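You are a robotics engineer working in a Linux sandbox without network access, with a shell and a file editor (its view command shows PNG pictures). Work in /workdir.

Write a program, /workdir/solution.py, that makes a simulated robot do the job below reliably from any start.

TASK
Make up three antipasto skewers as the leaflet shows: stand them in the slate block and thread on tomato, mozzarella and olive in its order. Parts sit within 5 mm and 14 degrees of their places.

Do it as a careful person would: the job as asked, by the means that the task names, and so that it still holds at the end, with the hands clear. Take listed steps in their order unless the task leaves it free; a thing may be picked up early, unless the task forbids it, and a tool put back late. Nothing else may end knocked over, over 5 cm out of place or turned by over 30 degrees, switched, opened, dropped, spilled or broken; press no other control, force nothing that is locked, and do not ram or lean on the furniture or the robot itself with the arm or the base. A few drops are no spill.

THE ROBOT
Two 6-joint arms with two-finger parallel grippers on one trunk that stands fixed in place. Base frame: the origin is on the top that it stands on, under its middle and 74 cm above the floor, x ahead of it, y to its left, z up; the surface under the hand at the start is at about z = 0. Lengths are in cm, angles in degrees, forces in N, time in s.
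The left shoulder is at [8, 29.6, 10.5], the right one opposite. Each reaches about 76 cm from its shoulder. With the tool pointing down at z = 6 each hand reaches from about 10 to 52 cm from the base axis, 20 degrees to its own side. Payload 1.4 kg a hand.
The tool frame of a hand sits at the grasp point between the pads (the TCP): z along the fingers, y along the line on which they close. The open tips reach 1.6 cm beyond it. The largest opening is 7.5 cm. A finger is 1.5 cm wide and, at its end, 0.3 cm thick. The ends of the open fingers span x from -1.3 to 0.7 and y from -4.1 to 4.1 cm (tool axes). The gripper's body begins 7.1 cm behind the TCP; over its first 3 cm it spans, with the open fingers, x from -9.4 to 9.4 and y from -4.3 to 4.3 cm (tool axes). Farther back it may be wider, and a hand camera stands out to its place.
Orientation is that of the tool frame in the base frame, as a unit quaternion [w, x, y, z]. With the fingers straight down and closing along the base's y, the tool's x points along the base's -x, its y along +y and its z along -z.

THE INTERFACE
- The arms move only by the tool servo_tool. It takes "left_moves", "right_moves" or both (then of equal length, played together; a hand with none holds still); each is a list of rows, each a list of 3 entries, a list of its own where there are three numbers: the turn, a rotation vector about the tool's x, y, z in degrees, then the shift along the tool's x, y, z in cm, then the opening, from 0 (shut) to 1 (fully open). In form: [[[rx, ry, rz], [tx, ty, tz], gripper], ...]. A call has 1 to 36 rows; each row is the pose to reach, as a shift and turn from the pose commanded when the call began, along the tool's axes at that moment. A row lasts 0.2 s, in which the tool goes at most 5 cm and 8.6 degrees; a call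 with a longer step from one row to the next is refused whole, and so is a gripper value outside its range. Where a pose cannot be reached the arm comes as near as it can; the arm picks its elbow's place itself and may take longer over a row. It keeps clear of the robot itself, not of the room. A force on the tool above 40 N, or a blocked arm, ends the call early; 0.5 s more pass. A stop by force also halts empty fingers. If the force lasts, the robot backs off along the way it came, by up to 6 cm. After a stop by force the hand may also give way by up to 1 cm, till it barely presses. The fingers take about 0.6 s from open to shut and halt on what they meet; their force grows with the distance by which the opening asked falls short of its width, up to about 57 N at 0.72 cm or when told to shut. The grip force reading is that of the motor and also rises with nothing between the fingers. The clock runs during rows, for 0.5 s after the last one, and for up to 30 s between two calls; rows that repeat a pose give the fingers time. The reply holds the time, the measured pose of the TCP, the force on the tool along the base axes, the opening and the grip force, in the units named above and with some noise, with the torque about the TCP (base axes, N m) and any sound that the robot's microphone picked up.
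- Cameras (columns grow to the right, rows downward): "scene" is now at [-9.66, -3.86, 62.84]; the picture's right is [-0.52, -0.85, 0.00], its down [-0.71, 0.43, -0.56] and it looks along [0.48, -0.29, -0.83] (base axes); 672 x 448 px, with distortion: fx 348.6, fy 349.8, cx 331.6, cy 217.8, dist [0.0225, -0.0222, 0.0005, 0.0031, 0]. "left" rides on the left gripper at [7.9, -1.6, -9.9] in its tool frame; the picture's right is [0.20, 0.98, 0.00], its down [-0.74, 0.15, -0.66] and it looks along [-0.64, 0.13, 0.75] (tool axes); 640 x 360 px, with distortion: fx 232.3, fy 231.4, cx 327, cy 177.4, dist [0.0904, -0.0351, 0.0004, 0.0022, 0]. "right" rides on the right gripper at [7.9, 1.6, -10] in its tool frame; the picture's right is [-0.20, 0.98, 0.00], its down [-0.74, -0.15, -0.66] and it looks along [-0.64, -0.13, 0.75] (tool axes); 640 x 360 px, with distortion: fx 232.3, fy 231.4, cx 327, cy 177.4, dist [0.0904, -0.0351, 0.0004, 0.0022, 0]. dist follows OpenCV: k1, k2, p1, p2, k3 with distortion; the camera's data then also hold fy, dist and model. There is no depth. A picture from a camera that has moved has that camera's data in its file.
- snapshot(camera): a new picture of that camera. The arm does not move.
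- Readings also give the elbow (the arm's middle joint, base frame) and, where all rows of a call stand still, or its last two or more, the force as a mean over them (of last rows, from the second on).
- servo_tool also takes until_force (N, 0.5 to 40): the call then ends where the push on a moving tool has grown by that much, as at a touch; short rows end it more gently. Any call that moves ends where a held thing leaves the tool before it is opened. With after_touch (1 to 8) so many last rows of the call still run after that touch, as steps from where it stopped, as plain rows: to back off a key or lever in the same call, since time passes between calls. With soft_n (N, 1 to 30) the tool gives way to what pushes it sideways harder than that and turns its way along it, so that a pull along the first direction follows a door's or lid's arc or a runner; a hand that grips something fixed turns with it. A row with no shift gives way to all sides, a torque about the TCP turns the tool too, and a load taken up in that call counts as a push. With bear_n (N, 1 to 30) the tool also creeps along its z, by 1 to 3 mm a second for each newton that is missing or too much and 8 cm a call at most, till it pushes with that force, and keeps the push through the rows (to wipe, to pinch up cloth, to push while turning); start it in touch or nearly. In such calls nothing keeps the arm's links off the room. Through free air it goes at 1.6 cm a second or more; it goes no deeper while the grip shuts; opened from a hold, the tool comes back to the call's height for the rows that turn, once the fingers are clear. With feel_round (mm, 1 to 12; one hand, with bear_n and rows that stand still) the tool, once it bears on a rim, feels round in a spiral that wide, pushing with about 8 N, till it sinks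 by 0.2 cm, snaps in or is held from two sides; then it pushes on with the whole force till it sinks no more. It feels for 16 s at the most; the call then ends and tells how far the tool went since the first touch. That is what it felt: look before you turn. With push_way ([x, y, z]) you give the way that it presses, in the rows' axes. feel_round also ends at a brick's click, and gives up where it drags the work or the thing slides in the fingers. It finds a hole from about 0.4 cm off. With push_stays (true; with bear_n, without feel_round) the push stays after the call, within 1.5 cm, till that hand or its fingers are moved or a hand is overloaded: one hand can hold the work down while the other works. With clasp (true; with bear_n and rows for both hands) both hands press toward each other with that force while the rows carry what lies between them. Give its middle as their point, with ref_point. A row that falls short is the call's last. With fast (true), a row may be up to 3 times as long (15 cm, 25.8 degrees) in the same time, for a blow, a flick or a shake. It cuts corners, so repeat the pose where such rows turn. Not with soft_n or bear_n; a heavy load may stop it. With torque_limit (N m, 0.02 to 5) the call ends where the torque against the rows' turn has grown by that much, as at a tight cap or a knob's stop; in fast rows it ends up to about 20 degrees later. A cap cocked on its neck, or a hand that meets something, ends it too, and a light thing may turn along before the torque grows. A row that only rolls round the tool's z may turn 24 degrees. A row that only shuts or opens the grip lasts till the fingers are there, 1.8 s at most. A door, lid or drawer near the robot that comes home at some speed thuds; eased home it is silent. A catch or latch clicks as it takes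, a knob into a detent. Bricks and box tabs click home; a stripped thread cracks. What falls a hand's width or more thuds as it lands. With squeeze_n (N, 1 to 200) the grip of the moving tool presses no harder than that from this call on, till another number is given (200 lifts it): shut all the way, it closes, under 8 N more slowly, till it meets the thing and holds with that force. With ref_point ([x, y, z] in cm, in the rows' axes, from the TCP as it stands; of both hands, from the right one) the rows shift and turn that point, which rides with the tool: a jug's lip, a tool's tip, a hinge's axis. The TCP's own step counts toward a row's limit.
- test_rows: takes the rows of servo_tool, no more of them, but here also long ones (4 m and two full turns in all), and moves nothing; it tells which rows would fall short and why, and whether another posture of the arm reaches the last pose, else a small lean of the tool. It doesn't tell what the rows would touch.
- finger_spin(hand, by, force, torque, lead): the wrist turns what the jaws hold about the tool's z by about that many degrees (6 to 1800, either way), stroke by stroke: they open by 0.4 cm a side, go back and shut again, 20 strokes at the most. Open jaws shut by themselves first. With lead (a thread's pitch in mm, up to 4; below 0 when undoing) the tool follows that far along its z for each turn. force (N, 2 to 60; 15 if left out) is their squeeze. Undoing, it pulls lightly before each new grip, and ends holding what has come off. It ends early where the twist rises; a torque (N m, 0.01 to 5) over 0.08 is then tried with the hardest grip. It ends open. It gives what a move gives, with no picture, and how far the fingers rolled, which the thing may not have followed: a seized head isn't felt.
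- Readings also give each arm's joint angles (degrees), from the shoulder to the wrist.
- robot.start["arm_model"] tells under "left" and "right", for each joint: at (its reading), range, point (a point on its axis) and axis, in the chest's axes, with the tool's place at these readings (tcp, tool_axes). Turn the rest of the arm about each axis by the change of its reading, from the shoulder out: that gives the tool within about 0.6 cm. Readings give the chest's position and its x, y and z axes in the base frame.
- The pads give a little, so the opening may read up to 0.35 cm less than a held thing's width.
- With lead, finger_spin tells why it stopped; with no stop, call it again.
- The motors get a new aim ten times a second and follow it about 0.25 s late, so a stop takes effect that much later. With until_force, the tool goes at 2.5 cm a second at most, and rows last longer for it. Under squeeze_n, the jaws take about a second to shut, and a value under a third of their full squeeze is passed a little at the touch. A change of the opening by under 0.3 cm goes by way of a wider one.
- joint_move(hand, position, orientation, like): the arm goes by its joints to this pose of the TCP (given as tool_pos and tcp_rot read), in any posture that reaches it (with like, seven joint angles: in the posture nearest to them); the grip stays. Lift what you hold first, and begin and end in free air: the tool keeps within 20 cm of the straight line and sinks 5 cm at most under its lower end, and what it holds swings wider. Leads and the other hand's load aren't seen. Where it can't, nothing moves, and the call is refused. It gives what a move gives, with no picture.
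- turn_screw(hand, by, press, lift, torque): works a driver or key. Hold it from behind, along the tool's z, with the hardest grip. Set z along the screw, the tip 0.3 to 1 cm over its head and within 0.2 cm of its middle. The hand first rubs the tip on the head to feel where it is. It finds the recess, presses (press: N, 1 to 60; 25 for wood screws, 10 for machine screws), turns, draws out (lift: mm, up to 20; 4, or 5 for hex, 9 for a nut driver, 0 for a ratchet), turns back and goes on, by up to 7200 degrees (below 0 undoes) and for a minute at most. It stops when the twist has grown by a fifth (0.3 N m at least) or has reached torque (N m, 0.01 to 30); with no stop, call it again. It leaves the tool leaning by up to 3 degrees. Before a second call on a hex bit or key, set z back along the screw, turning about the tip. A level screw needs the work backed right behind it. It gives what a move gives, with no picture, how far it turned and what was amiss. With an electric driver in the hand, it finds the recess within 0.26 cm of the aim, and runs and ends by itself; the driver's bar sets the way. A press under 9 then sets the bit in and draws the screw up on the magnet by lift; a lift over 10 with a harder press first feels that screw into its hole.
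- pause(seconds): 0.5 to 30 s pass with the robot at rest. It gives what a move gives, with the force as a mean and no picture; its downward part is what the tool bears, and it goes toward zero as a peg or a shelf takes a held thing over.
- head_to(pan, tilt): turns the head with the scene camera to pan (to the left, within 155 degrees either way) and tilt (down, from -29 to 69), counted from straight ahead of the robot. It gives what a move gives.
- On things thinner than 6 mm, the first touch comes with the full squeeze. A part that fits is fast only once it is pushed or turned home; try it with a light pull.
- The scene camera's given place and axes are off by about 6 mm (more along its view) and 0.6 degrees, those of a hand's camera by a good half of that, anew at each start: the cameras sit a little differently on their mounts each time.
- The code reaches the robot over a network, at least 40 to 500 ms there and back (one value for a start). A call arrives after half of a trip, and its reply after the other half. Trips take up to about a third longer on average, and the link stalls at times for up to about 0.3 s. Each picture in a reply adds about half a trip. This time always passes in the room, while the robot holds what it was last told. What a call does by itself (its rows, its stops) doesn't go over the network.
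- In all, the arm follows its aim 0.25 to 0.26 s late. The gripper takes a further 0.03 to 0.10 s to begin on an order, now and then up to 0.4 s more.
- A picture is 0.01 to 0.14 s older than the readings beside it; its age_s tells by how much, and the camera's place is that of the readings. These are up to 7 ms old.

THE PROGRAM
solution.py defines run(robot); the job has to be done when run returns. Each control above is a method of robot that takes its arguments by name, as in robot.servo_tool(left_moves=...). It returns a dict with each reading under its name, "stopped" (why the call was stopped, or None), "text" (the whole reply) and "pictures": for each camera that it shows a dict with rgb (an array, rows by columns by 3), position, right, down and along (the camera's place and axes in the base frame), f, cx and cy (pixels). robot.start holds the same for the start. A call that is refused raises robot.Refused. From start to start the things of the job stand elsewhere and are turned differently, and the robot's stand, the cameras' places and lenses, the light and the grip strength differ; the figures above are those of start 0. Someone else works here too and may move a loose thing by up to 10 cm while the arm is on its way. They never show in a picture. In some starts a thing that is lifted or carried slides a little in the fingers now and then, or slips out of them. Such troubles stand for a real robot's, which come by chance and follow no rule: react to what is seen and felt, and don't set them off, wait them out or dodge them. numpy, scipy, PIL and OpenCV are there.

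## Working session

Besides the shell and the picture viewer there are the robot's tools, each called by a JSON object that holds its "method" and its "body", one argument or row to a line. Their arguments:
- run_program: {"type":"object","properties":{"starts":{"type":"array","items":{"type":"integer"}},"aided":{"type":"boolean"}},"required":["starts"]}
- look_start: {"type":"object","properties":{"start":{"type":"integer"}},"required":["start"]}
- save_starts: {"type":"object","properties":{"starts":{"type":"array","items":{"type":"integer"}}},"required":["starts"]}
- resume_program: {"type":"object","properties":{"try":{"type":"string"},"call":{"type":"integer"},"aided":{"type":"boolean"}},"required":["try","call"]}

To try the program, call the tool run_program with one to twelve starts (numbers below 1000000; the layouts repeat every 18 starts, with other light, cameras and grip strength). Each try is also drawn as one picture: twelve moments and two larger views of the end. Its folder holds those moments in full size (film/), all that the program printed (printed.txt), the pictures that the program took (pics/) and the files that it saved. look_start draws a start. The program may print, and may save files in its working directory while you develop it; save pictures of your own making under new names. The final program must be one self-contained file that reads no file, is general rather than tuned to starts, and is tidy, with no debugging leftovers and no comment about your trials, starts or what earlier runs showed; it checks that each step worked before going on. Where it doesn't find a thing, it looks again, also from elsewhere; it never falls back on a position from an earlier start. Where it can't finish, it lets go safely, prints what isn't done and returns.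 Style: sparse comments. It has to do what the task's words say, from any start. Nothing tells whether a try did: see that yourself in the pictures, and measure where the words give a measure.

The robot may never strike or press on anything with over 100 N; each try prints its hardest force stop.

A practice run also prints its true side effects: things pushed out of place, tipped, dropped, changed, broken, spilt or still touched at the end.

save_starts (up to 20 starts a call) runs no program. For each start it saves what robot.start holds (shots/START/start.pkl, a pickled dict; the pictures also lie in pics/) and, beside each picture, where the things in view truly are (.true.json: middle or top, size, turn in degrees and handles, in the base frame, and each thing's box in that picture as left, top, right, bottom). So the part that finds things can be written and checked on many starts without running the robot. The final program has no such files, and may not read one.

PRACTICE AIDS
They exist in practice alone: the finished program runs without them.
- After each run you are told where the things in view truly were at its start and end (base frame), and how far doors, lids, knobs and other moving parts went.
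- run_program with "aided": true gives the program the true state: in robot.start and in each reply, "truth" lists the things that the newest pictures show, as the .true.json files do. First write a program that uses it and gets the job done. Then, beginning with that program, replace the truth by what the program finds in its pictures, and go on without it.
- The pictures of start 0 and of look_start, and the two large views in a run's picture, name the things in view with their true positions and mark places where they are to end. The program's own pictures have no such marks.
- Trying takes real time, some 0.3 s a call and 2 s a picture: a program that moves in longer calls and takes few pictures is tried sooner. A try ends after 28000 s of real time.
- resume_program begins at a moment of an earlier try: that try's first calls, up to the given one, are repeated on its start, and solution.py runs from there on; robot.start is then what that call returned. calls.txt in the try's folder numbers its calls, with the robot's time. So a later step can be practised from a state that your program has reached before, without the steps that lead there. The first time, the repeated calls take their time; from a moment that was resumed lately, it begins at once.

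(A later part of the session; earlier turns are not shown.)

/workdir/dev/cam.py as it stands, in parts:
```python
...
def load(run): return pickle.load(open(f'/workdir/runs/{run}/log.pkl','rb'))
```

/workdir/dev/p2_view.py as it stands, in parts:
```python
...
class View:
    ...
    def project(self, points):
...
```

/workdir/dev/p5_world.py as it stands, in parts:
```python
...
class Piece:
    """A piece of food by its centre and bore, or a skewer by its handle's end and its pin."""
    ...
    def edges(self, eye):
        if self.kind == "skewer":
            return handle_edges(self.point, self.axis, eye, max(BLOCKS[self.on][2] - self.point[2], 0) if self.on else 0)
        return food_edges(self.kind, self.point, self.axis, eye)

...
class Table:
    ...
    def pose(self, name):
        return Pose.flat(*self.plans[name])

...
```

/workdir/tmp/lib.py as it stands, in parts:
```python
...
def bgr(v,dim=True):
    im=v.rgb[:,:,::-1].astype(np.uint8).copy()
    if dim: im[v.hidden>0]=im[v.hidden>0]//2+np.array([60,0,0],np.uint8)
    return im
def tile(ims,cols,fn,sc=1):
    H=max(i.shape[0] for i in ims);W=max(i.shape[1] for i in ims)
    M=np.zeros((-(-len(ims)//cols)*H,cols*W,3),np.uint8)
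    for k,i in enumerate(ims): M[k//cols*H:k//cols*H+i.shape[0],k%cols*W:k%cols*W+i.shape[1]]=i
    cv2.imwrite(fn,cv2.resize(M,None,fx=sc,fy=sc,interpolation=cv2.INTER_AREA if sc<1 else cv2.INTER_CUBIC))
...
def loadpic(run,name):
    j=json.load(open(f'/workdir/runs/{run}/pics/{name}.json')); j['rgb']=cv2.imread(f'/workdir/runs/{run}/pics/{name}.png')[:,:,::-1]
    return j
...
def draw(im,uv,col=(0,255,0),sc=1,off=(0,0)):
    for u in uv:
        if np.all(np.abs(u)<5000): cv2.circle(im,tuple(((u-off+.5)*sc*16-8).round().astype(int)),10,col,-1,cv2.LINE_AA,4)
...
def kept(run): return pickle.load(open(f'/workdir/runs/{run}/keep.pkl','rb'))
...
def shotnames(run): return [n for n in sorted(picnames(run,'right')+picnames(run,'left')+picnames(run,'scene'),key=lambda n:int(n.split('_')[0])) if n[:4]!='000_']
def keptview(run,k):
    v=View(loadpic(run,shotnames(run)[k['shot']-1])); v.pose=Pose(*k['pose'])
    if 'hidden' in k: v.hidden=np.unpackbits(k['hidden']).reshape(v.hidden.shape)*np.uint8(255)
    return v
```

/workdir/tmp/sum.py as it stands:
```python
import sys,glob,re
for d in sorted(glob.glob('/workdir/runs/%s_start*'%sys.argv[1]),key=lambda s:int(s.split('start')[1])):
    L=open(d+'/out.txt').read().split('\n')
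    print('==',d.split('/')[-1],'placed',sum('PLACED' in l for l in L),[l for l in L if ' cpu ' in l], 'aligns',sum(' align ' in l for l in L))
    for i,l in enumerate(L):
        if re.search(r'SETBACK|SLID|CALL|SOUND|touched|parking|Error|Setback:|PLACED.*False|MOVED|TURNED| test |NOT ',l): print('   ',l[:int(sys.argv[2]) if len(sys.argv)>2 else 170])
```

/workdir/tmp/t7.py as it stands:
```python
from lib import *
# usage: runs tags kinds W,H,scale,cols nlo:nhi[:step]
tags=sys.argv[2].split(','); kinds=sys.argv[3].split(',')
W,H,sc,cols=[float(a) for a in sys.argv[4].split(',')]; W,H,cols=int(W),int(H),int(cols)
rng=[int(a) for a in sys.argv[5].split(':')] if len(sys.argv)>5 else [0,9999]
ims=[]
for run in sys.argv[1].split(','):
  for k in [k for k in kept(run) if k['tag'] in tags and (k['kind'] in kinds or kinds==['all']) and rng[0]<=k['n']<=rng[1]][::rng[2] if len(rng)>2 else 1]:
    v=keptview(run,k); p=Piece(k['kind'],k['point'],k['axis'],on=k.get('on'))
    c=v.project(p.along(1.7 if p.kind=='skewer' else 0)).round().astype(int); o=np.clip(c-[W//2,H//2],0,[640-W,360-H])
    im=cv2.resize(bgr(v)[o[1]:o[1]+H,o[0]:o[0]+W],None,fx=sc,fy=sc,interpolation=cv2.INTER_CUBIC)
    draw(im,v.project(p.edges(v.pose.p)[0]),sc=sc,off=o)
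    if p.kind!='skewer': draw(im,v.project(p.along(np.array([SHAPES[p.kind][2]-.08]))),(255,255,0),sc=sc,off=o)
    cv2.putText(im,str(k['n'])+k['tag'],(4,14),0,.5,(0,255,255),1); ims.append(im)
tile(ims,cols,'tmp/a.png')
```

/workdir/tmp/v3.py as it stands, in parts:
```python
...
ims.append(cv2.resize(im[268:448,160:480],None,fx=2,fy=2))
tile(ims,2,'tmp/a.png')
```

{"method": "run_program", "body": {
  "starts": [0,2,5,7],
  "aided": true
}}

```text
start 0: the program ran to its end; ended at 685 s after 429 calls; force stops 0; side effects: none; picture: runs/019_start0/film.png
truly, at the start (base frame, cm): cherry tomato middle [10.0, -1.1, 1.3], turned -43.0 degrees; mozzarella ball middle [40.8, -20.7, 1.3], turned 137.0 degrees; pitted olive middle [32.0, -12.2, 1.4], turned 120.0 degrees; buffet skewer middle [52.7, -43.5, 7.3], turned -45.0 degrees; pitted olive middle [19.8, -23.2, 1.4], turned 9.0 degrees; mozzarella ball middle [4.8, -14.0, 1.3], turned -89.0 degrees; cherry tomato middle [25.7, -35.1, 1.3], turned 53.0 degrees; buffet skewer middle [56.6, -47.4, 7.3], turned -45.0 degrees; cherry tomato middle [25.4, 5.4, 1.3], turned 105.0 degrees; mozzarella ball middle [33.2, -2.8, 1.3], turned -59.0 degrees; pitted olive middle [9.6, -16.0, 1.4], turned -54.0 degrees; slate block middle [36.4, -27.2, 1.4], turned -45.0 degrees; mozzarella tub middle [38.0, 30.9, 3.8], turned -54.0 degrees; green olives jar middle [27.9, 42.1, 8.0], turned -38.0 degrees; leaflet middle [59.9, -15.3, 13.3], turned -49.0 degrees; beech board middle [21.2, -8.5, 0.6], turned -45.0 degrees
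truly, at the end (base frame, cm): buffet skewer middle [36.5, -27.2, 7.7], turned -27.0 degrees; cherry tomato middle [36.6, -27.1, 11.1], turned 155.0 degrees; mozzarella ball middle [31.1, -21.8, 8.5], turned 124.0 degrees; pitted olive middle [32.0, -12.2, 1.4], turned 120.0 degrees; buffet skewer middle [41.7, -32.5, 7.7], turned -33.0 degrees; pitted olive middle [41.8, -32.5, 11.1], turned 0.0 degrees; mozzarella ball middle [36.4, -27.1, 8.6], turned -144.0 degrees; cherry tomato middle [31.2, -21.9, 5.9], turned 85.0 degrees; buffet skewer middle [31.2, -21.9, 7.7], turned -7.0 degrees; cherry tomato middle [41.8, -32.5, 5.9], turned 38.0 degrees; mozzarella ball middle [41.7, -32.5, 8.5], turned -107.0 degrees; pitted olive middle [36.5, -27.2, 6.0], turned -93.0 degrees; beech board middle [21.2, -8.5, 0.6], turned -45.0 degrees; slate block middle [36.4, -27.2, 1.4], turned -45.0 degrees; green olives jar middle [27.9, 42.1, 8.0], turned -38.0 degrees; leaflet middle [59.9, -15.3, 13.3], turned -49.0 degrees

start 2: the program ran to its end; ended at 867 s after 603 calls; force stops 0; side effects: none; picture: runs/019_start2/film.png
truly, at the start (base frame, cm): cherry tomato middle [42.3, -13.9, 1.3], turned 142.0 degrees; mozzarella ball middle [13.2, 3.5, 1.3], turned 167.0 degrees; pitted olive middle [19.1, -11.9, 2.6], turned 40.0 degrees; buffet skewer middle [52.7, -43.5, 7.3], turned -45.0 degrees; pitted olive middle [35.9, -10.7, 1.1], turned 156.0 degrees; mozzarella ball middle [10.2, -16.7, 1.3], turned -103.0 degrees; cherry tomato middle [32.2, -1.6, 1.3], turned -136.0 degrees; buffet skewer middle [56.6, -47.4, 7.3], turned -45.0 degrees; cherry tomato middle [29.1, 3.3, 1.3], turned -138.0 degrees; mozzarella ball middle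 [18.4, -23.1, 1.3], turned -180.0 degrees; pitted olive middle [4.7, -12.4, 1.4], turned -178.0 degrees; mozzarella tub middle [38.0, 30.9, 3.8], turned -54.0 degrees; slate block middle [36.4, -27.2, 1.4], turned -45.0 degrees; green olives jar middle [27.9, 42.1, 8.0], turned -38.0 degrees; beech board middle [21.2, -8.5, 0.6], turned -45.0 degrees; leaflet middle [65.1, -7.5, 13.3], turned -56.0 degrees
truly, at the end (base frame, cm): buffet skewer middle [41.7, -32.5, 7.7], turned -36.0 degrees; cherry tomato middle [36.3, -27.1, 11.1], turned 122.0 degrees; pitted olive middle [36.4, -27.2, 6.0], turned -9.0 degrees; buffet skewer middle [36.4, -27.2, 7.7], turned -24.0 degrees; pitted olive middle [29.5, -9.0, 2.6], turned 155.0 degrees; mozzarella ball middle [31.0, -21.8, 8.5], turned -127.0 degrees; cherry tomato middle [31.1, -21.9, 5.9], turned -170.0 degrees; buffet skewer middle [31.1, -21.9, 7.7], turned -9.0 degrees; cherry tomato middle [41.6, -32.5, 5.9], turned 162.0 degrees; mozzarella ball middle [36.3, -27.2, 8.6], turned -173.0 degrees; beech board middle [21.3, -8.4, 0.6], turned -45.0 degrees; slate block middle [36.4, -27.2, 1.4], turned -45.0 degrees; green olives jar middle [27.9, 42.1, 8.0], turned -38.0 degrees; mozzarella tub middle [38.0, 30.9, 3.8], turned -54.0 degrees; leaflet middle [65.1, -7.5, 13.3], turned -56.0 degrees

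start 5: the program ran to its end; ended at 773 s after 386 calls; force stops 0; side effects: none; picture: runs/019_start5/film.png
truly, at the start (base frame, cm): buffet skewer middle [24.0, 14.8, 7.3], turned -135.0 degrees; cherry tomato middle [63.8, 42.2, 1.3], turned -72.0 degrees; mozzarella ball middle [49.6, 41.4, 2.5], turned -11.0 degrees; pitted olive middle [38.5, 12.0, 1.4], turned 97.0 degrees; buffet skewer middle [20.2, 11.0, 7.3], turned -135.0 degrees; pitted olive middle [35.3, 15.6, 1.4], turned 0.0 degrees; mozzarella ball middle [29.3, 38.6, 1.3], turned 132.0 degrees; cherry tomato middle [72.5, 40.7, 1.3], turned -31.0 degrees; buffet skewer middle [16.3, 7.1, 7.3], turned -135.0 degrees; cherry tomato middle [50.4, 30.1, 1.3], turned -73.0 degrees; mozzarella ball middle [44.8, 49.5, 2.5], turned -137.0 degrees; pitted olive middle [62.2, 30.1, 1.4], turned 156.0 degrees; balsamic bottle middle [25.4, -42.4, 11.8], turned -132.0 degrees; slate block middle [36.4, 27.2, 1.4], turned -135.0 degrees; beech board middle [50.8, 48.0, 0.6], turned -137.0 degrees; leaflet middle [55.3, -1.6, 13.3], turned -136.0 degrees
truly, at the end (base frame, cm): buffet skewer middle [41.7, 32.5, 7.7], turned -89.0 degrees; cherry tomato middle [41.8, 32.7, 5.9], turned -109.0 degrees; mozzarella ball middle [31.0, 22.0, 8.5], turned -42.0 degrees; pitted olive middle [36.5, 27.3, 6.0], turned 121.0 degrees; buffet skewer middle [31.1, 22.0, 7.7], turned -99.0 degrees; pitted olive middle [35.3, 15.6, 1.4], turned 0.0 degrees; mozzarella ball middle [29.3, 38.6, 1.3], turned 132.0 degrees; cherry tomato middle [72.5, 40.7, 1.3], turned -31.0 degrees; buffet skewer middle [36.4, 27.3, 7.7], turned -71.0 degrees; cherry tomato middle [31.2, 22.1, 5.9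], turned -112.0 degrees; mozzarella ball middle [44.8, 49.5, 2.5], turned -137.0 degrees; pitted olive middle [62.2, 30.1, 1.4], turned 156.0 degrees; slate block middle [36.4, 27.2, 1.4], turned -135.0 degrees; balsamic bottle middle [25.4, -42.4, 11.8], turned -132.0 degrees; beech board middle [50.8, 48.0, 0.6], turned -137.0 degrees

start 7: the program ran to its end; ended at 839 s after 524 calls; force stops 0; side effects: none; picture: runs/019_start7/film.png
truly, at the start (base frame, cm): buffet skewer middle [14.8, -17.0, 7.3], turned 135.0 degrees; cherry tomato middle [39.5, -26.5, 1.3], turned 52.0 degrees; mozzarella ball middle [20.6, -47.4, 1.3], turned 157.0 degrees; pitted olive middle [31.0, -16.1, 1.4], turned -123.0 degrees; buffet skewer middle [11.0, -13.1, 7.3], turned 135.0 degrees; pitted olive middle [31.7, -21.2, 1.4], turned 120.0 degrees; mozzarella ball middle [51.4, -44.6, 2.5], turned -118.0 degrees; cherry tomato middle [52.3, -57.9, 1.3], turned 155.0 degrees; buffet skewer middle [7.1, -9.2, 7.3], turned 135.0 degrees; cherry tomato middle [42.9, -32.8, 1.3], turned -176.0 degrees; mozzarella ball middle [32.0, -58.6, 1.3], turned 69.0 degrees; pitted olive middle [31.9, -51.9, 1.4], turned 30.0 degrees; leaflet middle [-0.2, -51.1, 13.3], turned 138.0 degrees; mozzarella tub middle [25.7, -87.5, 3.8], turned 126.0 degrees; beech board middle [42.4, -48.1, 0.6], turned 135.0 degrees; slate block middle [27.2, -29.3, 1.4], turned 135.0 degrees
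truly, at the end (base frame, cm): buffet skewer middle [21.9, -24.0, 7.7], turned 98.0 degrees; cherry tomato middle [32.6, -34.7, 5.9], turned 77.0 degrees; mozzarella ball middle [21.7, -24.0, 8.5], turned -149.0 degrees; pitted olive middle [27.3, -29.3, 6.0], turned -152.0 degrees; buffet skewer middle [32.5, -34.6, 7.7], turned 65.0 degrees; pitted olive middle [32.6, -34.7, 11.1], turned 111.0 degrees; mozzarella ball middle [27.3, -29.5, 8.6], turned -102.0 degrees; cherry tomato middle [21.8, -24.1, 5.9], turned -172.0 degrees; buffet skewer middle [27.2, -29.3, 7.7], turned 51.0 degrees; cherry tomato middle [27.3, -29.3, 11.1], turned -130.0 degrees; mozzarella ball middle [32.4, -34.7, 8.5], turned 105.0 degrees; pitted olive middle [22.0, -24.0, 11.1], turned 88.0 degrees; slate block middle [27.2, -29.3, 1.4], turned 135.0 degrees; leaflet middle [-0.9, -51.3, 13.3], turned 139.0 degrees; beech board middle [42.5, -48.0, 0.6], turned 135.0 degrees
```

```bash
cd /workdir; python3 tmp/sum.py 019
```

```text
== 019_start0 placed 11 ['429 cpu 95.590319837 pictures 123'] aligns 19
    133 SETBACK there is no room to grasp the olive
    272     test right hand would fall short: row 14 (row 14: the arm would meet the robot's body; short by 1.4 cm and 3.0 degrees; no clear posture reaches the last pose fro
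    310 TURNED [-0.27  0.03  0.96] [0.   0.03 1.  ] 1.2697041034698486
    326 SETBACK there is no room to grasp the olive
    337 SETBACK there is no room to grasp the olive
    348 SETBACK there is no room to grasp the olive
    359 SETBACK there is no room to grasp the olive
    371 SETBACK there is no room to grasp the olive
    383 SETBACK there is no room to grasp the olive
    395 SETBACK there is no room to grasp the olive
    406 SETBACK there is no room to grasp the olive
    417 SETBACK there is no room to grasp the olive
    429 SETBACK there is no room to grasp the olive
    <run_path>.Setback: there is no room to grasp the olive
== 019_start2 placed 11 ['603 cpu 119.30665672399999 pictures 170'] aligns 20
    210 SETBACK the mozzarella is no longer where it was
    363 SETBACK the olive is no longer where it was
    394 TURNED [0.03 0.72 0.7 ] [-0.16 -0.99  0.01] 0.523317813873291
    395 parking 4.18 [29.39 -8.69  2.77] [-0.07  0.06  1.  ] [-0.63  0.1  -0.77]
    398 TURNED [-0.17 -0.14  0.97] [-0.07  0.09  0.99] 1.0245411396026611
    422 TURNED [-0.51  0.7   0.5 ] [-0.74  0.67  0.  ] 1.071341633796692
    423 parking 4.51 [16.58 -4.63  3.05] [0.03 0.08 1.  ] [-0.82  0.   -0.58]
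    426 TURNED [ 0.01 -0.28  0.96] [0.03 0.09 1.  ] 1.230107069015503
    449 SLID olive 10 13 15 17 [-0.44  0.15 -0.25] 1.0
    449 TURNED [ 0.77 -0.58  0.24] [ 0.88 -0.47 -0.02] 1.0923147201538086
    450 parking 4.33 [29.33 -8.84  3.7 ] [ 0.1  -0.09  0.99] [-0.65 -0.14 -0.75]
    453 TURNED [-0.06  0.11  0.99] [ 0.12 -0.09  0.99] 0.550656795501709
    467 SETBACK the olive is no longer where it was
    484 SETBACK the olive is no longer where it was
    501 SETBACK the olive is no longer where it was
    518 SETBACK the olive is no longer where it was
    535 SETBACK the olive is no longer where it was
    552 SETBACK the olive is no longer where it was
    569 SETBACK the olive is no longer where it was
    586 SETBACK the olive is no longer where it was
    603 SETBACK the olive is no longer where it was
    <run_path>.Setback: the olive is no longer where it was
== 019_start5 placed 7 ['386 cpu 91.189262236 pictures 115'] aligns 15
    175 TURNED [0.22 0.13 0.97] [-0.    0.01  1.  ] 0.8383786678314209
    196 SETBACK the mozzarella is no longer where it was
    212 SETBACK the mozzarella is no longer where it was
    254 SETBACK the mozzarella is no longer where it was
    265 SETBACK the mozzarella is no longer where it was
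    282 SETBACK the mozzarella is no longer where it was
    293 SETBACK the mozzarella is no longer where it was
    310 SETBACK the mozzarella is no longer where it was
    326 SETBACK the mozzarella is no longer where it was
    337 SETBACK the mozzarella is no longer where it was
    354 SETBACK the mozzarella is no longer where it was
    370 SETBACK the mozzarella is no longer where it was
    386 SETBACK the mozzarella is no longer where it was
    <run_path>.Setback: the mozzarella is no longer where it was
== 019_start7 placed 12 ['524 cpu 170.876618788 pictures 155'] aligns 33
    29 SETBACK the skewer is no longer where it was
    40 SETBACK the skewer is no longer where it was
    137 TURNED [0.3  0.01 0.95] [0.03 0.01 1.  ] 1.181363821029663
    201 TURNED [0.29 0.01 0.96] [0.01 0.01 1.  ] 0.5355944037437439
    203 touched 15.700000000000001 15.263806451312504 [-0.44  0.04  0.23]
    206 SLID tomato 10 17 14 17 [-0.12  0.01  0.2 ] 1.0
    214 touched 15.700000000000001 15.86049976125978 [ 0.37 -0.03 -0.07]
    224 touched 15.700000000000001 15.842137070225949 [ 0.33 -0.03 -0.06]
    227 TURNED [ 0.18 -0.06  0.98] [-0.07 -0.04  1.  ] 1.8380019664764404
    233 TURNED [-0.28 -0.01  0.96] [-0.01  0.    1.  ] 1.618057370185852
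    255 SETBACK something is in the way of the mozzarella
    308 SETBACK the mozzarella is not in the hand
    354 SETBACK the mozzarella is no longer where it was
    413 SLID olive 10 19 16 16 [-0.05 -0.03  0.05] 0.0
    448 SETBACK the olive is no longer where it was
    470 parking 4.53 [ 33.77 -48.21   3.42] [-0.01 -0.    1.  ] [ 0.64 -0.   -0.77]
    499 touched 15.75 15.940649121443238 [ 0.21  0.06 -0.13]
```

```bash
cd /workdir; grep -v "sight" runs/019_start0/out.txt | awk '$1<=24 || ($1>=325 && $1<=337)' | cut -c1-190; echo; grep -v "sight" runs/019_start5/out.txt | awk '$1<=24 || ($1>=190 && $1<=222) || ($1>=250 && $1<=268)' | cut -c1-190
```

```text
8 find leaflet [ 59.5  -15.5  -49.25] 0.85 [ 58.25 -15.94 -48.4 ] 0.79 95
8 find slate [ 35.  -27.5 136. ] 0.84 [ 34.86 -27.11 134.45] 0.84 171
14 find leaflet [ 59.   -15.5  -49.25] 0.84 [ 58.24 -15.94 -48.39] 0.78 94
14 find holder [ 50.5 -43.5 136. ] 0.76 [ 50.59 -43.38 134.43] 0.76 80
14 find board [20. -9. 44.] 0.9 [20.83 -9.61 44.9 ] 0.94 101
17       searched slate 173 172 [ 0.98  0.09 -0.14]
326       audit slate [0.18 0.08] -0.1 leaflet [ 1.19 -0.07] -0.9 board [ 1.96 -1.49] -1.0 [0, 0, 1]
326 examine olive True [ 32.18 -11.95   1.29] [-0.02 -0.1   1.  ] 1.03 (array([ 32. , -12.2,   1.4]), 0)
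326 SETBACK there is no room to grasp the olive
334       audit slate [0.18 0.08] -0.1 board [ 1.96 -1.49] -1.0 [0, 0, 1]
337       audit slate [0.18 0.08] -0.1 leaflet [ 1.42 -0.36] -0.3 board [ 1.96 -1.49] -1.0 [0, 0, 1]
337 examine olive True [ 32.23 -11.95   1.23] [-0.03 -0.07  1.  ] 1.09 (array([ 32. , -12.2,   1.4]), 0)
337 SETBACK there is no room to grasp the olive


8 find leaflet [  58.     -1.5  -133.75] 0.81 [  56.63   -1.59 -134.59] 0.7 84
8 find slate [37.  27.5 44. ] 0.9 [37.21 27.77 45.2 ] 0.97 197
14 find leaflet [  58.     -1.5  -133.25] 0.8 [  56.62   -1.59 -134.6 ] 0.69 83
14 find holder [21.  11.5 44. ] 0.8 [20.86 11.26 45.27] 0.87 91
14 find board [52.  48.5 44. ] 0.82 [51.9  48.8  42.98] 1.0 162
17       searched slate 174 173 [-0.43  0.05  0.02]
191       audit slate [-0.55  0.55] 0.4 board [-0.62  0.87] 0.2 [1, 3, 2]
191 examine mozzarella True [28.71 39.15  1.16] [-0.05  0.    1.  ] 1.51 (array([29.3, 38.6,  1.3]), 0)
192   grasp mozzarella [28.71 39.15  1.16] lean 20.0 pitch 20.0 yaw 0.0 2.16
194       audit slate [-0.53  0.55] 0.4 board [-0.73  0.76] -0.4 [1, 3, 2]
194 hover True [28.78 39.14  1.14] (array([29.3, 38.6,  1.3]), 0)
196       audit slate [-0.51  0.55] 0.4 board [-0.79  0.71] 0.1 [1, 2, 2]
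196 hover False [28.78 39.14  1.14] (array([29.3, 38.6,  1.3]), 0)
196 SETBACK the mozzarella is no longer where it was
204       audit slate [-0.51  0.55] 0.4 board [-0.79  0.71] 0.1 [1, 4, 2]
207       audit slate [-0.51  0.55] 0.4 board [-0.56  0.61] 0.2 [1, 4, 2]
207 examine mozzarella True [44.31 50.14  2.37] [-0.05  0.02  1.  ] 1.54 (array([44.8, 49.5,  2.5]), 0)
208   grasp mozzarella [44.31 50.14  2.37] lean 20.0 pitch 20.0 yaw 0.0 2.16
210       audit slate [-0.51  0.55] 0.4 board [-0.56  0.61] 0.2 [1, 4, 2]
210 hover True [44.38 50.22  2.41] (array([44.8, 49.5,  2.5]), 0)
212       audit slate [-0.51  0.55] 0.4 board [-0.56  0.61] 0.2 [1, 4, 2]
212 hover False [44.38 50.22  2.41] (array([44.8, 49.5,  2.5]), 0)
212 SETBACK the mozzarella is no longer where it was
221       audit slate [-0.51  0.55] 0.4 board [-0.56  0.61] 0.2 [1, 4, 2]
250   grasp mozzarella [28.68 39.12  1.16] lean 20.0 pitch 20.0 yaw 0.0 2.16
252       audit slate [-0.52  0.56] 0.4 board [-0.76  0.67] -1.1 [1, 3, 2]
252 hover True [28.76 39.14  1.14] (array([29.3, 38.6,  1.3]), 0)
254       audit slate [-0.52  0.56] 0.4 board [-0.75  0.68] -1.0 [1, 2, 2]
254 hover False [28.76 39.14  1.14] (array([29.3, 38.6,  1.3]), 0)
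254 SETBACK the mozzarella is no longer where it was
262       audit slate [-0.52  0.56] 0.4 board [-0.75  0.68] -1.0 [1, 3, 2]
265       audit [1, 2, 2]
265 SETBACK the mozzarella is no longer where it was
```

```bash
cd /workdir && cat > tmp/v5.py <<'E'
from lib import *
# show whole shots by call number: run n,n,n [scale] [cols]
run=sys.argv[1]; ns=[int(a) for a in sys.argv[2].split(',')]
T=pickle.load(open(f'/workdir/runs/{run}/truths.pkl','rb')); calls=[n for n,_ in T]; ims=[]
for n in ns:
    i=int(np.argmin(np.abs(np.array(calls)-n))); name=shotnames(run)[i]
    K=[k for k in kept(run) if k['shot']==i+1]
    v=keptview(run,K[0]) if K else View(loadpic(run,name)); im=bgr(v)
    for k in K: draw(im,v.project(Piece(k['kind'],k['point'],k['axis'],on=k.get('on')).edges(v.pose.p)[0]))
    cv2.putText(im,str(calls[i]),(4,20),0,.7,(0,255,255),2); ims.append(im)
tile(ims,int(sys.argv[4]) if len(sys.argv)>4 else 2,'tmp/a.png',float(sys.argv[3]) if len(sys.argv)>3 else 1)
E
PYTHONPATH=$PYTHONPATH:tmp python3 tmp/v5.py 019_start5 196,212 && cp tmp/a.png tmp/b.png && PYTHONPATH=$PYTHONPATH:tmp python3 tmp/v5.py 019_start0 326,337 && python3 -c "
import cv2,numpy as np
cv2.imwrite('/workdir/tmp/a.png',np.vstack([cv2.imread('/workdir/tmp/b.png'),cv2.imread('/workdir/tmp/a.png')]))"
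```

```text
(no output)
```

View /workdir/tmp/a.png

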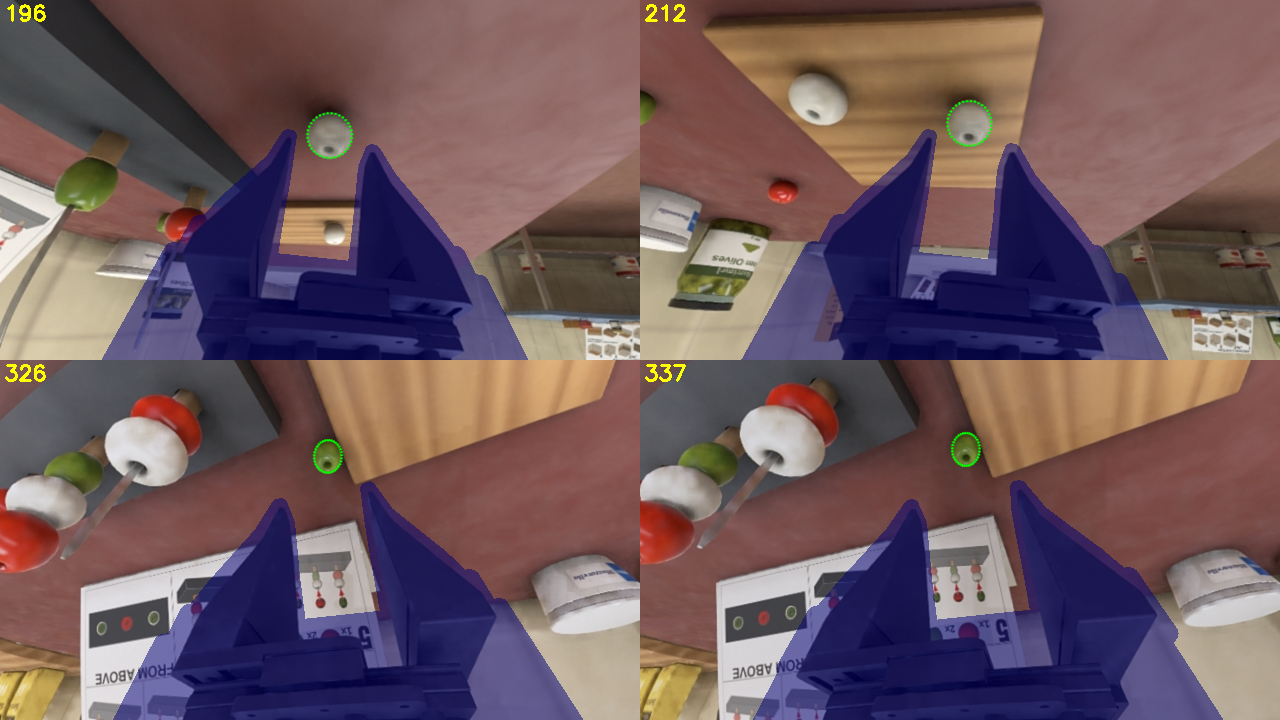

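```bash
cd /workdir && cat > tmp/moves.py <<'E'
import pickle,sys,glob,numpy as np
# when did fixed things move?
for d in sorted(glob.glob('/workdir/runs/%s*'%sys.argv[1])):
    last={}
    for n,t in pickle.load(open(d+'/truths.pkl','rb')):
        for x in t or []:
            if any(k in x['name'] for k in ('leaflet','slate','board','tub','jar','bottle')):
                c=np.r_[x['centre'],x['yaw']/10]
                if x['name'] in last and np.abs(c-last[x['name']][1]).max()>0.11: print(d[14:],x['name'],'between',last[x['name']][0],n,last[x['name']][1],c)
                last[x['name']]=n,c
E
python3 tmp/moves.py 019; grep -v "sight" runs/019_start7/out.txt | awk '$1<=52' | cut -c1-190; grep -v "sight\|audit" runs/019_start2/out.txt | awk '$1>=356 && $1<=470' | cut -c1-190
```

```text
019_start7 leaflet between 227 233 [ -0.2 -51.1  13.3  13.8] [ -0.7 -51.5  13.3  13.8]
019_start7 leaflet between 462 464 [ -0.7 -51.5  13.3  13.8] [ -0.8 -51.3  13.3  13.9]
8 find leaflet [  0.5  -53.5  140.75] 0.48 [  0.59 -51.62 137.72] 0.91 68
8 find slate [ 28. -29. 136.] 0.89 [ 28.15 -29.04 135.23] 1.0 134
14 find leaflet [  1. -52. 139.] 0.56 [  0.59 -51.62 137.71] 0.91 68
14 find holder [ 11.5 -13.  136. ] 0.8 [ 11.31 -12.38 135.21] 1.0 55
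14 find board [ 43.5 -48.   44. ] 0.89 [ 43.65 -48.25  44.91] 0.9 145
17       searched slate 129 126 [-0.39  0.66 -0.18]
26       audit slate [0.34 0.33] 0.4 leaflet [ 0.17 -0.45] -0.3 [3, 2, 3]
27   grasp skewer [ 15.07 -16.7    0.6 ] lean 15.0 pitch 15.0 yaw 0.0 2.14
29       audit slate [0.42 0.38] 0.3 leaflet [ 0.17 -0.45] -0.3 board [0.4  0.45] 0.5 [3, 2, 3]
29 there skewer 24 0.73 True [-0.19 -0.25 -0.17] (array([ 14.8, -17. ,   7.3]), 0)
29 SETBACK the skewer is no longer where it was
37       audit slate [0.42 0.38] 0.3 leaflet [ 0.17 -0.45] -0.3 board [0.4  0.45] 0.5 [3, 3, 3]
38   grasp skewer [ 7.35 -8.91  0.6 ] lean 15.0 pitch 15.0 yaw 0.0 2.14
40       searched holder 45 39 [ 0.06  0.01 -0.01]
40       audit slate [0.49 0.39] 0.4 leaflet [ 0.17 -0.45] -0.3 [3, 3, 3]
40 there skewer 5 0.15 True [-0.28  0.16  0.09] (array([ 7.1, -9.2,  7.3]), 0)
40 SETBACK the skewer is no longer where it was
48       audit slate [0.49 0.39] 0.4 leaflet [ 0.17 -0.45] -0.3 board [0.4  0.45] 0.5 [3, 3, 3]
49   grasp skewer [ 11.32 -12.76   0.6 ] lean 15.0 pitch 15.0 yaw -10.0 2.09
51       searched slate 90 86 [-0.13  0.25 -0.1 ]
51       audit slate [0.43 0.37] 0.4 leaflet [ 0.17 -0.45] -0.3 [3, 3, 3]
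51 there skewer 33 1.0 True [-0.04 -0.02  0.08] (array([ 10.9, -13.1,   7.3]), 0)
357 there tomato 34 0.94 True [ 0.05  0.19 -0.09] (array([ 36.3, -27.1,  11.1]), 0)
357 PLACED tomato 1
360 examine olive False [ 33.29 -11.25   2.34] [-0.01 -0.51  0.86] 0.52 (array([ 35.9, -10.7,   1.1]), 94)
363 SETBACK the olive is no longer where it was
374 examine olive True [ 36.16 -10.48   1.02] [-0.44  0.01  0.9 ] 0.08 (array([ 35.9, -10.7,   1.1]), 94)
377 examine olive True [ 36.13 -10.71   1.22] [-0.41 -0.91  0.05] 0.18 (array([ 35.9, -10.7,   1.1]), 94)
381 examine olive True [ 36.25 -10.6    1.04] [0.22 0.97 0.1 ] 0.38 (array([ 35.9, -10.7,   1.1]), 94)
384 examine olive True [ 35.97 -10.76   1.14] [-0.15 -0.97  0.17] 0.46 (array([ 35.9, -10.7,   1.1]), 94)
385   grasp olive [ 35.97 -10.76   1.14] lean 85.0 pitch -5.0 yaw 48.0 0.97
387 hover True [ 36.09 -10.54   1.05] (array([ 35.9, -10.7,   1.1]), 94)
389 hover False [ 36.09 -10.54   1.05] (array([ 35.9, -10.7,   1.1]), 94)
394 TURNED [0.03 0.72 0.7 ] [-0.16 -0.99  0.01] 0.523317813873291
394   regard olive 0.86 12 moved [-0.12  0.2  -0.01] depth 0.03 at [-0.31 -0.    0.48] 2.1 bore (0.28, -8.9, 7.8)
395 parking 4.18 [29.39 -8.69  2.77] [-0.07  0.06  1.  ] [-0.63  0.1  -0.77]
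398 TURNED [-0.17 -0.14  0.97] [-0.07  0.09  0.99] 1.0245411396026611
398   regard olive 0.79 11 moved [ 0.02 -0.    0.01] depth -0.0 at [-0.3  -0.01  0.49] 2.1 bore (1.02, -13.4, -0.1)
405 examine olive True [30.79 -7.36  2.3 ] [-0.65 -0.76  0.06] 0.19 (array([30.5, -7.5,  2.3]), 94)
408 examine olive True [30.67 -7.39  2.24] [ 0.35 -0.8  -0.49] 0.32 (array([30.5, -7.5,  2.3]), 94)
412 examine olive True [30.74 -7.3   2.3 ] [-0.74  0.67 -0.09] 0.49 (array([30.5, -7.5,  2.3]), 94)
413   grasp olive [30.74 -7.3   2.3 ] lean 55.0 pitch -35.0 yaw 95.0 2.07
416 hover True [30.59 -7.28  2.29] (array([30.5, -7.5,  2.3]), 94)
418 hover True [30.64 -7.39  2.27] (array([30.5, -7.5,  2.3]), 94)
422 TURNED [-0.51  0.7   0.5 ] [-0.74  0.67  0.  ] 1.071341633796692
422   regard olive 0.4 12 moved [-0.5  -0.14  0.66] depth 0.84 at [-0.58 -0.32  1.45] 2.73 bore (0.02, -15.5, 1.9)
423 parking 4.51 [16.58 -4.63  3.05] [0.03 0.08 1.  ] [-0.82  0.   -0.58]
426 TURNED [ 0.01 -0.28  0.96] [0.03 0.09 1.  ] 1.230107069015503
426   regard olive 0.38 10 moved [0.1  0.18 0.15] depth 0.03 at [ 0.02 -0.01  0.94] 2.67 bore (0.0, -6.3, -14.6)
435 examine olive True [16.99 -4.01  2.24] [0.14 0.23 0.96] 0.37 (array([16.5, -4.5,  2.3]), 86)
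438 examine olive True [16.86 -4.22  2.3 ] [ 0.87 -0.49  0.08] 0.46 (array([16.5, -4.5,  2.3]), 86)
439   grasp olive [16.86 -4.22  2.3 ] lean 55.0 pitch -35.0 yaw -96.0 2.06
442 hover True [17.   -4.63  2.51] (array([16.5, -4.5,  2.3]), 86)
444 hover False [17.   -4.63  2.51] (array([16.5, -4.5,  2.3]), 86)
449 SLID olive 10 13 15 17 [-0.44  0.15 -0.25] 1.0
449 TURNED [ 0.77 -0.58  0.24] [ 0.88 -0.47 -0.02] 1.0923147201538086
449   regard olive 0.88 15 moved [ 0.22 -0.08  0.47] depth -0.07 at [0.14 0.01 1.3 ] 2.08 bore (0.05, 0.3, 14.3)
450 parking 4.33 [29.33 -8.84  3.7 ] [ 0.1  -0.09  0.99] [-0.65 -0.14 -0.75]
453 TURNED [-0.06  0.11  0.99] [ 0.12 -0.09  0.99] 0.550656795501709
453   regard olive 0.78 14 moved [-0.03 -0.09  0.05] depth 0.07 at [ 0.1  -0.08  1.35] 2.08 bore (0.55, -0.0, 7.5)
461 examine olive False [30.04 -8.24  2.73] [-0.23 -0.45  0.86] 1.39 (array([29.5, -9. ,  2.6]), 180)
464 examine olive True [29.71 -9.02  2.66] [ 0.02 -0.06  1.  ] 1.27 (array([29.5, -9. ,  2.6]), 180)
465   grasp olive [29.71 -9.02  2.66] lean 20.0 pitch 20.0 yaw 0.0 2.16
467 hover False [29.71 -9.02  2.66] (array([29.5, -9. ,  2.6]), 180)
467 SETBACK the olive is no longer where it was
```

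```bash
cd /workdir && PYTHONPATH=$PYTHONPATH:tmp python3 tmp/t7.py 019_start2 examine,hover,held olive 80,70,2,9 355:490 && cp tmp/a.png tmp/b.png && PYTHONPATH=$PYTHONPATH:tmp python3 tmp/v5.py 019_start7 29,40 && python3 -c "
import cv2,numpy as np
a,b=cv2.imread('/workdir/tmp/b.png'),cv2.imread('/workdir/tmp/a.png'); b=np.pad(b,((0,0),(0,a.shape[1]-b.shape[1]),(0,0)))
cv2.imwrite('/workdir/tmp/a.png',np.vstack([a,b]))"; grep -v "sight\|audit" runs/019_start7/out.txt | awk '($1>=190 && $1<=258) || ($1>=298&&$1<=310) || ($1>=456 && $1<=472)' | cut -c1-175
```

```text
191 hover True [ 53.11 -57.7    1.69] (array([ 52.3, -57.9,   1.3]), 0)
196   regard tomato 0.82 14 moved [-0.04 -0.08  0.06] depth 0.08 at [-0.15  0.02  0.83] 2.94 bore (0.49, 15.3, -0.7)
201 TURNED [0.29 0.01 0.96] [0.01 0.01 1.  ] 0.5355944037437439
201   regard tomato 0.76 13 moved [-0.   -0.01  0.02] depth 0.04 at [-0.15  0.01  0.85] 2.94 bore (0.54, 15.9, -0.6)
201 align [0.05 0.03 0.03] ('TRUE off', array([-0.6 , -0.05,  2.4 ]), 'err', array([ 0.65,  0.09, -0.37]), 2)
203       searched slate 113 64 [ 2.4  -2.45 -0.14]
203   regard tomato 0.71 12 moved [0.   0.01 0.01] depth 0.02 at [-0.15  0.02  0.86] 2.94 bore (0.91, 7.2, -1.5)
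203 onto True -0.4361935486874966 [-0.3 -0.3 -0.8] (array([ 22.4, -23.7,  15.6]), 5)
203 touched 15.700000000000001 15.263806451312504 [-0.44  0.04  0.23]
206 SLID tomato 10 17 14 17 [-0.12  0.01  0.2 ] 1.0
206   regard tomato 0.82 14 moved [ 0.01  0.02 -0.23] depth -0.04 at [0.15 0.08 0.22] 2.94 bore (1.88, -12.1, 1.0)
212       searched slate 57 42 [ 0.01  0.   -0.02]
212   regard tomato 0.71 12 moved [ 0.03  0.   -0.01] depth -0.03 at [0.19 0.09 0.21] 2.94 bore (1.99, -4.9, 0.5)
212 align [ 0.01 -0.   -0.19] ('TRUE off', array([ 0.01, -0.1 ,  1.9 ]), 'err', array([-0.  ,  0.1 , -0.09]), 19)
214       searched slate 48 40 [ 0.01  0.   -0.02]
214   regard tomato 0.75 12 moved [-0.02 -0.03 -0.03] depth -0.02 at [0.17 0.05 0.18] 2.94 bore (1.92, -6.4, 1.2)
214 onto True 0.1604997612597785 [ 0.1 -0.5 -0.3] (array([ 23.1, -23.5,  15.8]), 22)
214 touched 15.700000000000001 15.86049976125978 [ 0.37 -0.03 -0.07]
217   regard tomato 0.81 13 moved [-0.03  0.01 -0.03] depth -0.1 at [-0.08  0.03  0.45] 2.94 bore (1.95, -3.8, 0.1)
219       searched slate 51 42 [ 0.01  0.   -0.01]
219   regard tomato 0.82 14 moved [0.03 0.   0.01] depth -0.09 at [-0.05  0.03  0.47] 2.94 bore (1.84, 10.9, -2.1)
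219 align [ 0.04 -0.11 -0.03] ('TRUE off', array([ 0.03, -0.4 ,  2.1 ]), 'err', array([ 0.01,  0.29, -0.13]), 19)
222       searched slate 50 42 [ 0.  0. -0.]
222   regard tomato 0.82 14 moved [-0.   -0.01 -0.01] depth -0.09 at [-0.06  0.02  0.45] 2.94 bore (1.94, 10.2, -2.2)
222 align [-0.03 -0.    0.12] ('TRUE off', array([-0.08, -0.31,  2.2 ]), 'err', array([ 0.05,  0.3 , -0.08]), 19)
224   regard tomato 0.81 13 moved [-0.02 -0.03 -0.02] depth -0.11 at [-0.07 -0.    0.43] 2.94 bore (1.94, 1.2, 1.0)
224 onto True 0.14213707022594768 [-0.7  0.2 -2.4] (array([ 23. , -23.8,  15.9]), 22)
224 touched 15.700000000000001 15.842137070225949 [ 0.33 -0.03 -0.06]
227 TURNED [ 0.18 -0.06  0.98] [-0.07 -0.04  1.  ] 1.8380019664764404
227   regard tomato 0.82 14 moved [-0.02  0.03 -0.02] depth -0.16 at [-0.29 -0.01  0.68] 2.94 bore (1.84, 14.4, -2.3)
233 TURNED [-0.28 -0.01  0.96] [-0.01  0.    1.  ] 1.618057370185852
233   regard tomato 0.82 14 moved [0.03 0.03 0.02] depth -0.16 at [-0.26  0.02  0.7 ] 2.94 bore (0.12, 0.7, 5.4)
233 align [ 0.1  -0.28  0.19] ('TRUE off', array([-0.57, -0.45,  2.1 ]), 'err', array([0.69, 0.18, 0.09]), 33)
236       searched slate 59 49 [ 0. -0. -0.]
236   regard tomato 0.82 14 moved [ 0.03 -0.03  0.01] depth -0.14 at [-0.23 -0.01  0.71] 2.94 bore (1.63, 12.1, -2.3)
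236 align [-0.13 -0.03 -0.19] ('TRUE off', array([-0.78, -0.27,  2.  ]), 'err', array([ 0.65,  0.23, -0.19]), 17)
240       searched slate 59 50 [ 0. -0. -0.]
240   regard tomato 0.88 15 moved [ 0. -0. -0.] depth -0.14 at [-0.22 -0.01  0.71] 2.94 bore (1.69, 11.0, -1.2)
240 align [-0.03 -0.04 -0.14] ('TRUE off', array([-0.58, -0.26,  2.  ]), 'err', array([ 0.55,  0.21, -0.14]), 17)
242       searched slate 68 60 [-0. -0.  0.]
242   regard tomato 0.78 14 moved [ 0.  0. -0.] depth -0.12 at [-0.22 -0.01  0.71] 2.94 bore (1.2, 9.8, -1.3)
242 onto False -1.9177891817997335 [-0.5  0.6  2. ] (array([ 21.7, -23.8,  13.9]), 15)
243 lowered False 8.085825297665336 [1.2 0.4 1.6]
246 there tomato 28 0.78 True [ 0.03 -0.06  0.01] (array([ 21.8, -24.1,   5.9]), 0)
246 PLACED tomato 2
250 examine mozzarella True [ 52.3  -43.91   2.52] [-0.02  0.07  1.  ] 1.56 (array([ 51.4, -44.6,   2.5]), 0)
251   grasp mozzarella [ 52.3  -43.91   2.52] lean 20.0 pitch 20.0 yaw 0.0 2.16
253 hover True [ 52.46 -43.83   2.57] (array([ 51.4, -44.6,   2.5]), 0)
255 hover True [ 54.24 -44.14   1.09] (array([ 51.4, -44.6,   2.5]), 0)
255 SETBACK something is in the way of the mozzarella
299 examine mozzarella True [ 20.92 -47.51   1.18] [0.03 0.07 1.  ] 1.53 (array([ 20.6, -47.4,   1.3]), 0)
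300   grasp mozzarella [ 20.92 -47.51   1.18] lean 20.0 pitch 20.0 yaw 0.0 2.16
302 hover True [ 21.13 -47.37   1.23] (array([ 20.6, -47.4,   1.3]), 0)
304 hover True [ 21.64 -48.13   0.78] (array([ 20.6, -47.4,   1.3]), 0)
308 SETBACK the mozzarella is not in the hand
459 examine olive True [ 32.48 -51.58   1.28] [-0.04  0.07  1.  ] 1.38 (array([ 31.9, -51.9,   1.4]), 0)
460   grasp olive [ 32.48 -51.58   1.28] lean -40.0 pitch -40.0 yaw -90.0 1.44
462       searched slate 48 31 [-0.02 -0.01 -0.  ]
462 hover True [ 32.13 -51.5    1.26] (array([ 31.9, -51.9,   1.4]), 0)
464       searched slate 33 19 [-0.02 -0.   -0.01]
464 hover False [ 32.13 -51.5    1.26] (array([ 31.9, -51.9,   1.4]), 0)
469       searched slate 69 46 [-0.02  0.   -0.01]
469   regard olive 0.86 12 moved [-0.08  0.13 -0.01] depth 0.02 at [-0.2   0.04  0.96] 2.11 bore (1.95, -4.7, -1.0)
470 parking 4.53 [ 33.77 -48.21   3.42] [-0.01 -0.    1.  ] [ 0.64 -0.   -0.77]
472       searched slate 101 76 [-0.02  0.01 -0.01]
```

View /workdir/tmp/a.png

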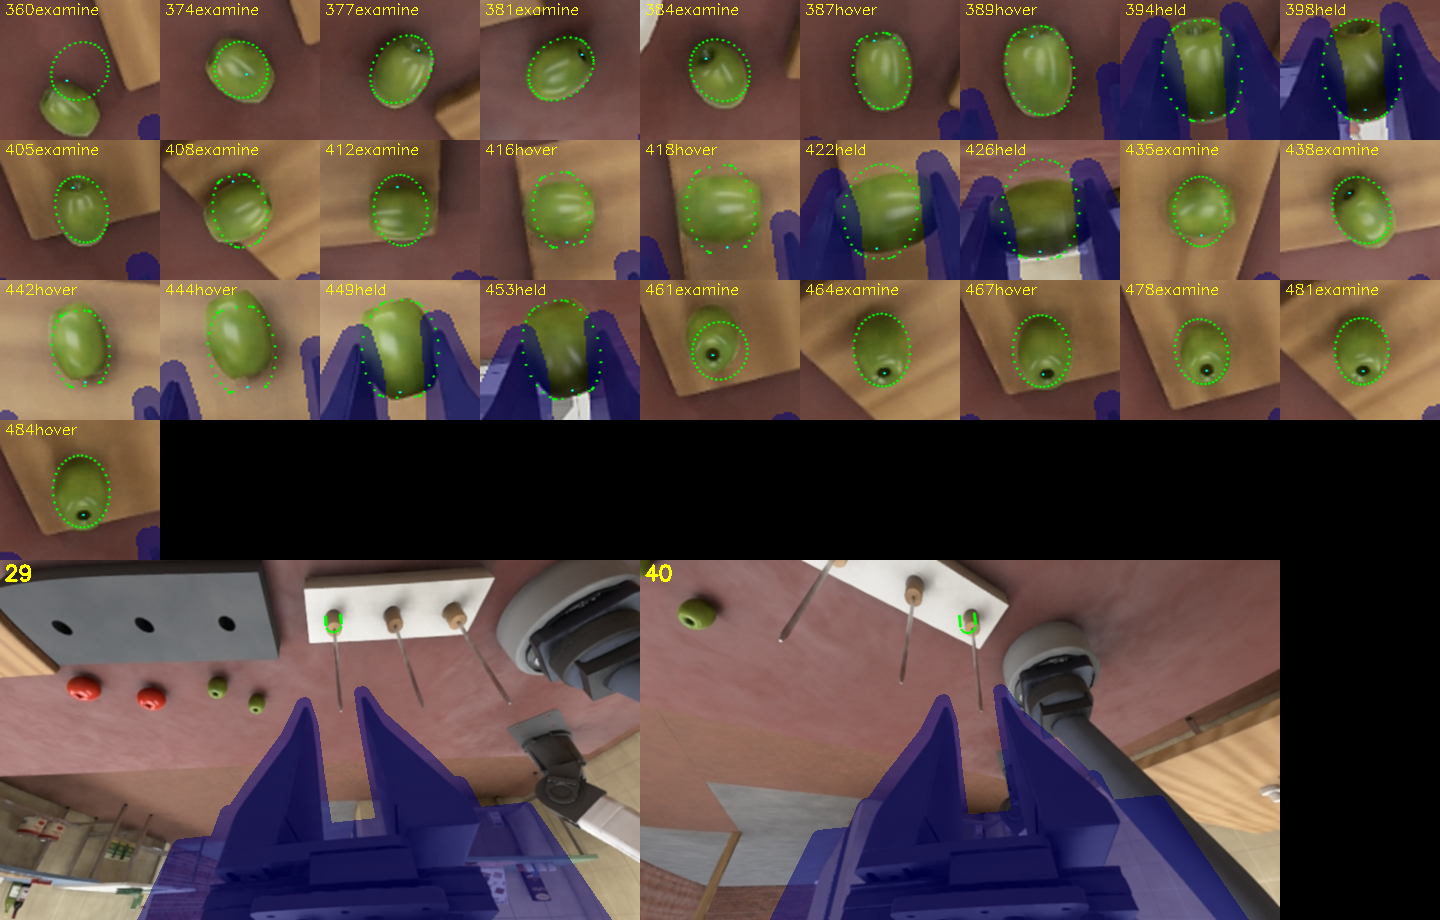

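```bash
cd /workdir && PYTHONPATH=$PYTHONPATH:tmp python3 tmp/t7.py 019_start7 hover,held tomato,mozzarella 80,70,3,6 186:207 && cp tmp/a.png tmp/b.png && PYTHONPATH=$PYTHONPATH:tmp python3 tmp/t7.py 019_start7 hover mozzarella 80,70,3,6 250:360 && python3 -c "
import cv2,numpy as np
a,b=cv2.imread('/workdir/tmp/b.png'),cv2.imread('/workdir/tmp/a.png')
cv2.imwrite('/workdir/tmp/a.png',np.vstack([a,b]))"; PYTHONPATH=$PYTHONPATH:tmp python3 tmp/u6.py 018,019 | awk '{print}' | tail -52 | cut -c1-90
```

```text
018_start1 128 tomato [-0.17  0.16  0.88] [ 0.58  0.18 -0.08]
018_start1 152 olive [-0.35 -0.04  0.94] [0.36 0.16 0.02]
018_start1 182 tomato [-0.11  0.17  1.  ] [ 0.5   0.22 -0.1 ]
018_start1 204 mozzarella [-0.06  0.36  0.94] [ 0.77  0.08 -0.2 ]
018_start1 244 mozzarella [0.03 0.09 0.94] [ 0.54  0.19 -0.05]
018_start1 266 mozzarella [0.1  0.12 0.94] [ 0.47  0.19 -0.07]
018_start1 291 olive [ 0.23 -0.01  0.95] [0.42 0.27 0.  ]
018_start1 318 tomato [-0.18  0.05  0.94] [ 0.49  0.23 -0.03]
018_start1 345 olive [-0.45 -0.24  1.  ] [0.35 0.12 0.14]
019_start0 124 tomato [0.13 0.42 1.  ] [ 0.51  0.05 -0.24]
019_start0 160 olive [-0.04  0.06  0.76] [ 0.37  0.16 -0.03]
019_start0 188 tomato [0.07 0.01 0.94] [ 0.35  0.12 -0.01]
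019_start0 212 mozzarella [0.25 0.22 1.  ] [ 0.33  0.16 -0.13]
019_start0 236 mozzarella [-0.13  0.07  1.  ] [ 0.35  0.11 -0.04]
019_start0 262 mozzarella [-0.06  0.16  0.94] [ 0.31  0.16 -0.1 ]
019_start0 288 olive [-0.11  0.01  1.  ] [ 0.18  0.19 -0.01]
019_start2 134 tomato [0.22 0.36 1.  ] [ 0.63  0.21 -0.2 ]
019_start2 162 olive [-0.11  0.02  1.  ] [ 0.29  0.25 -0.01]
019_start2 196 tomato [-0.21  0.27  1.  ] [ 0.69  0.2  -0.15]
019_start2 239 mozzarella [0.2 0.3 1. ] [ 0.53  0.17 -0.17]
019_start2 263 mozzarella [0.1  0.13 1.  ] [ 0.49  0.27 -0.07]
019_start2 291 mozzarella [-0.13  0.    1.  ] [ 0.46  0.19 -0.  ]
019_start2 325 olive [0.12 0.2  1.  ] [ 0.42  0.25 -0.11]
019_start2 351 tomato [-0.13  0.09  1.  ] [ 0.49  0.22 -0.05]
019_start5 131 tomato [0.12 0.11 0.82] [-0.46  0.46 -0.06]
019_start5 157 olive [-0.08  0.01  1.  ] [-0.76  0.42 -0.  ]
019_start5 238 mozzarella [-0.58  0.29  0.73] [-0.25  0.49 -0.16]
019_start7 175 olive [-0.27 -0.1   0.88] [0.18 0.62 0.05]
019_start7 201 tomato [0.92 0.74 0.71] [ 0.82  0.45 -0.37]
019_start7 281 mozzarella [-0.25  0.12  0.69] [ 0.49  0.57 -0.07]
019_start7 335 mozzarella [0.07 0.19 1.  ] [ 0.4   0.56 -0.11]
019_start7 384 mozzarella [-0.07  0.4   1.  ] [ 0.51  0.42 -0.23]
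019_start7 411 olive [-0.37 -0.19  0.93] [0.02 0.74 0.1 ]
019_start7 436 tomato [-0.15  0.02  0.81] [ 0.2   0.62 -0.01]
019_start7 494 olive [-0.32 -0.47  0.82] [-0.3   0.37  0.26]
tomato 11 size err, used err [0.05 0.22 0.92] [0.31 0.21 0.1 ]
olive 11 size err, used err [-0.16 -0.07  0.94] [0.2  0.17 0.08]
mozzarella 13 size err, used err [-0.04  0.19  0.94] [0.21 0.12 0.1 ]
```

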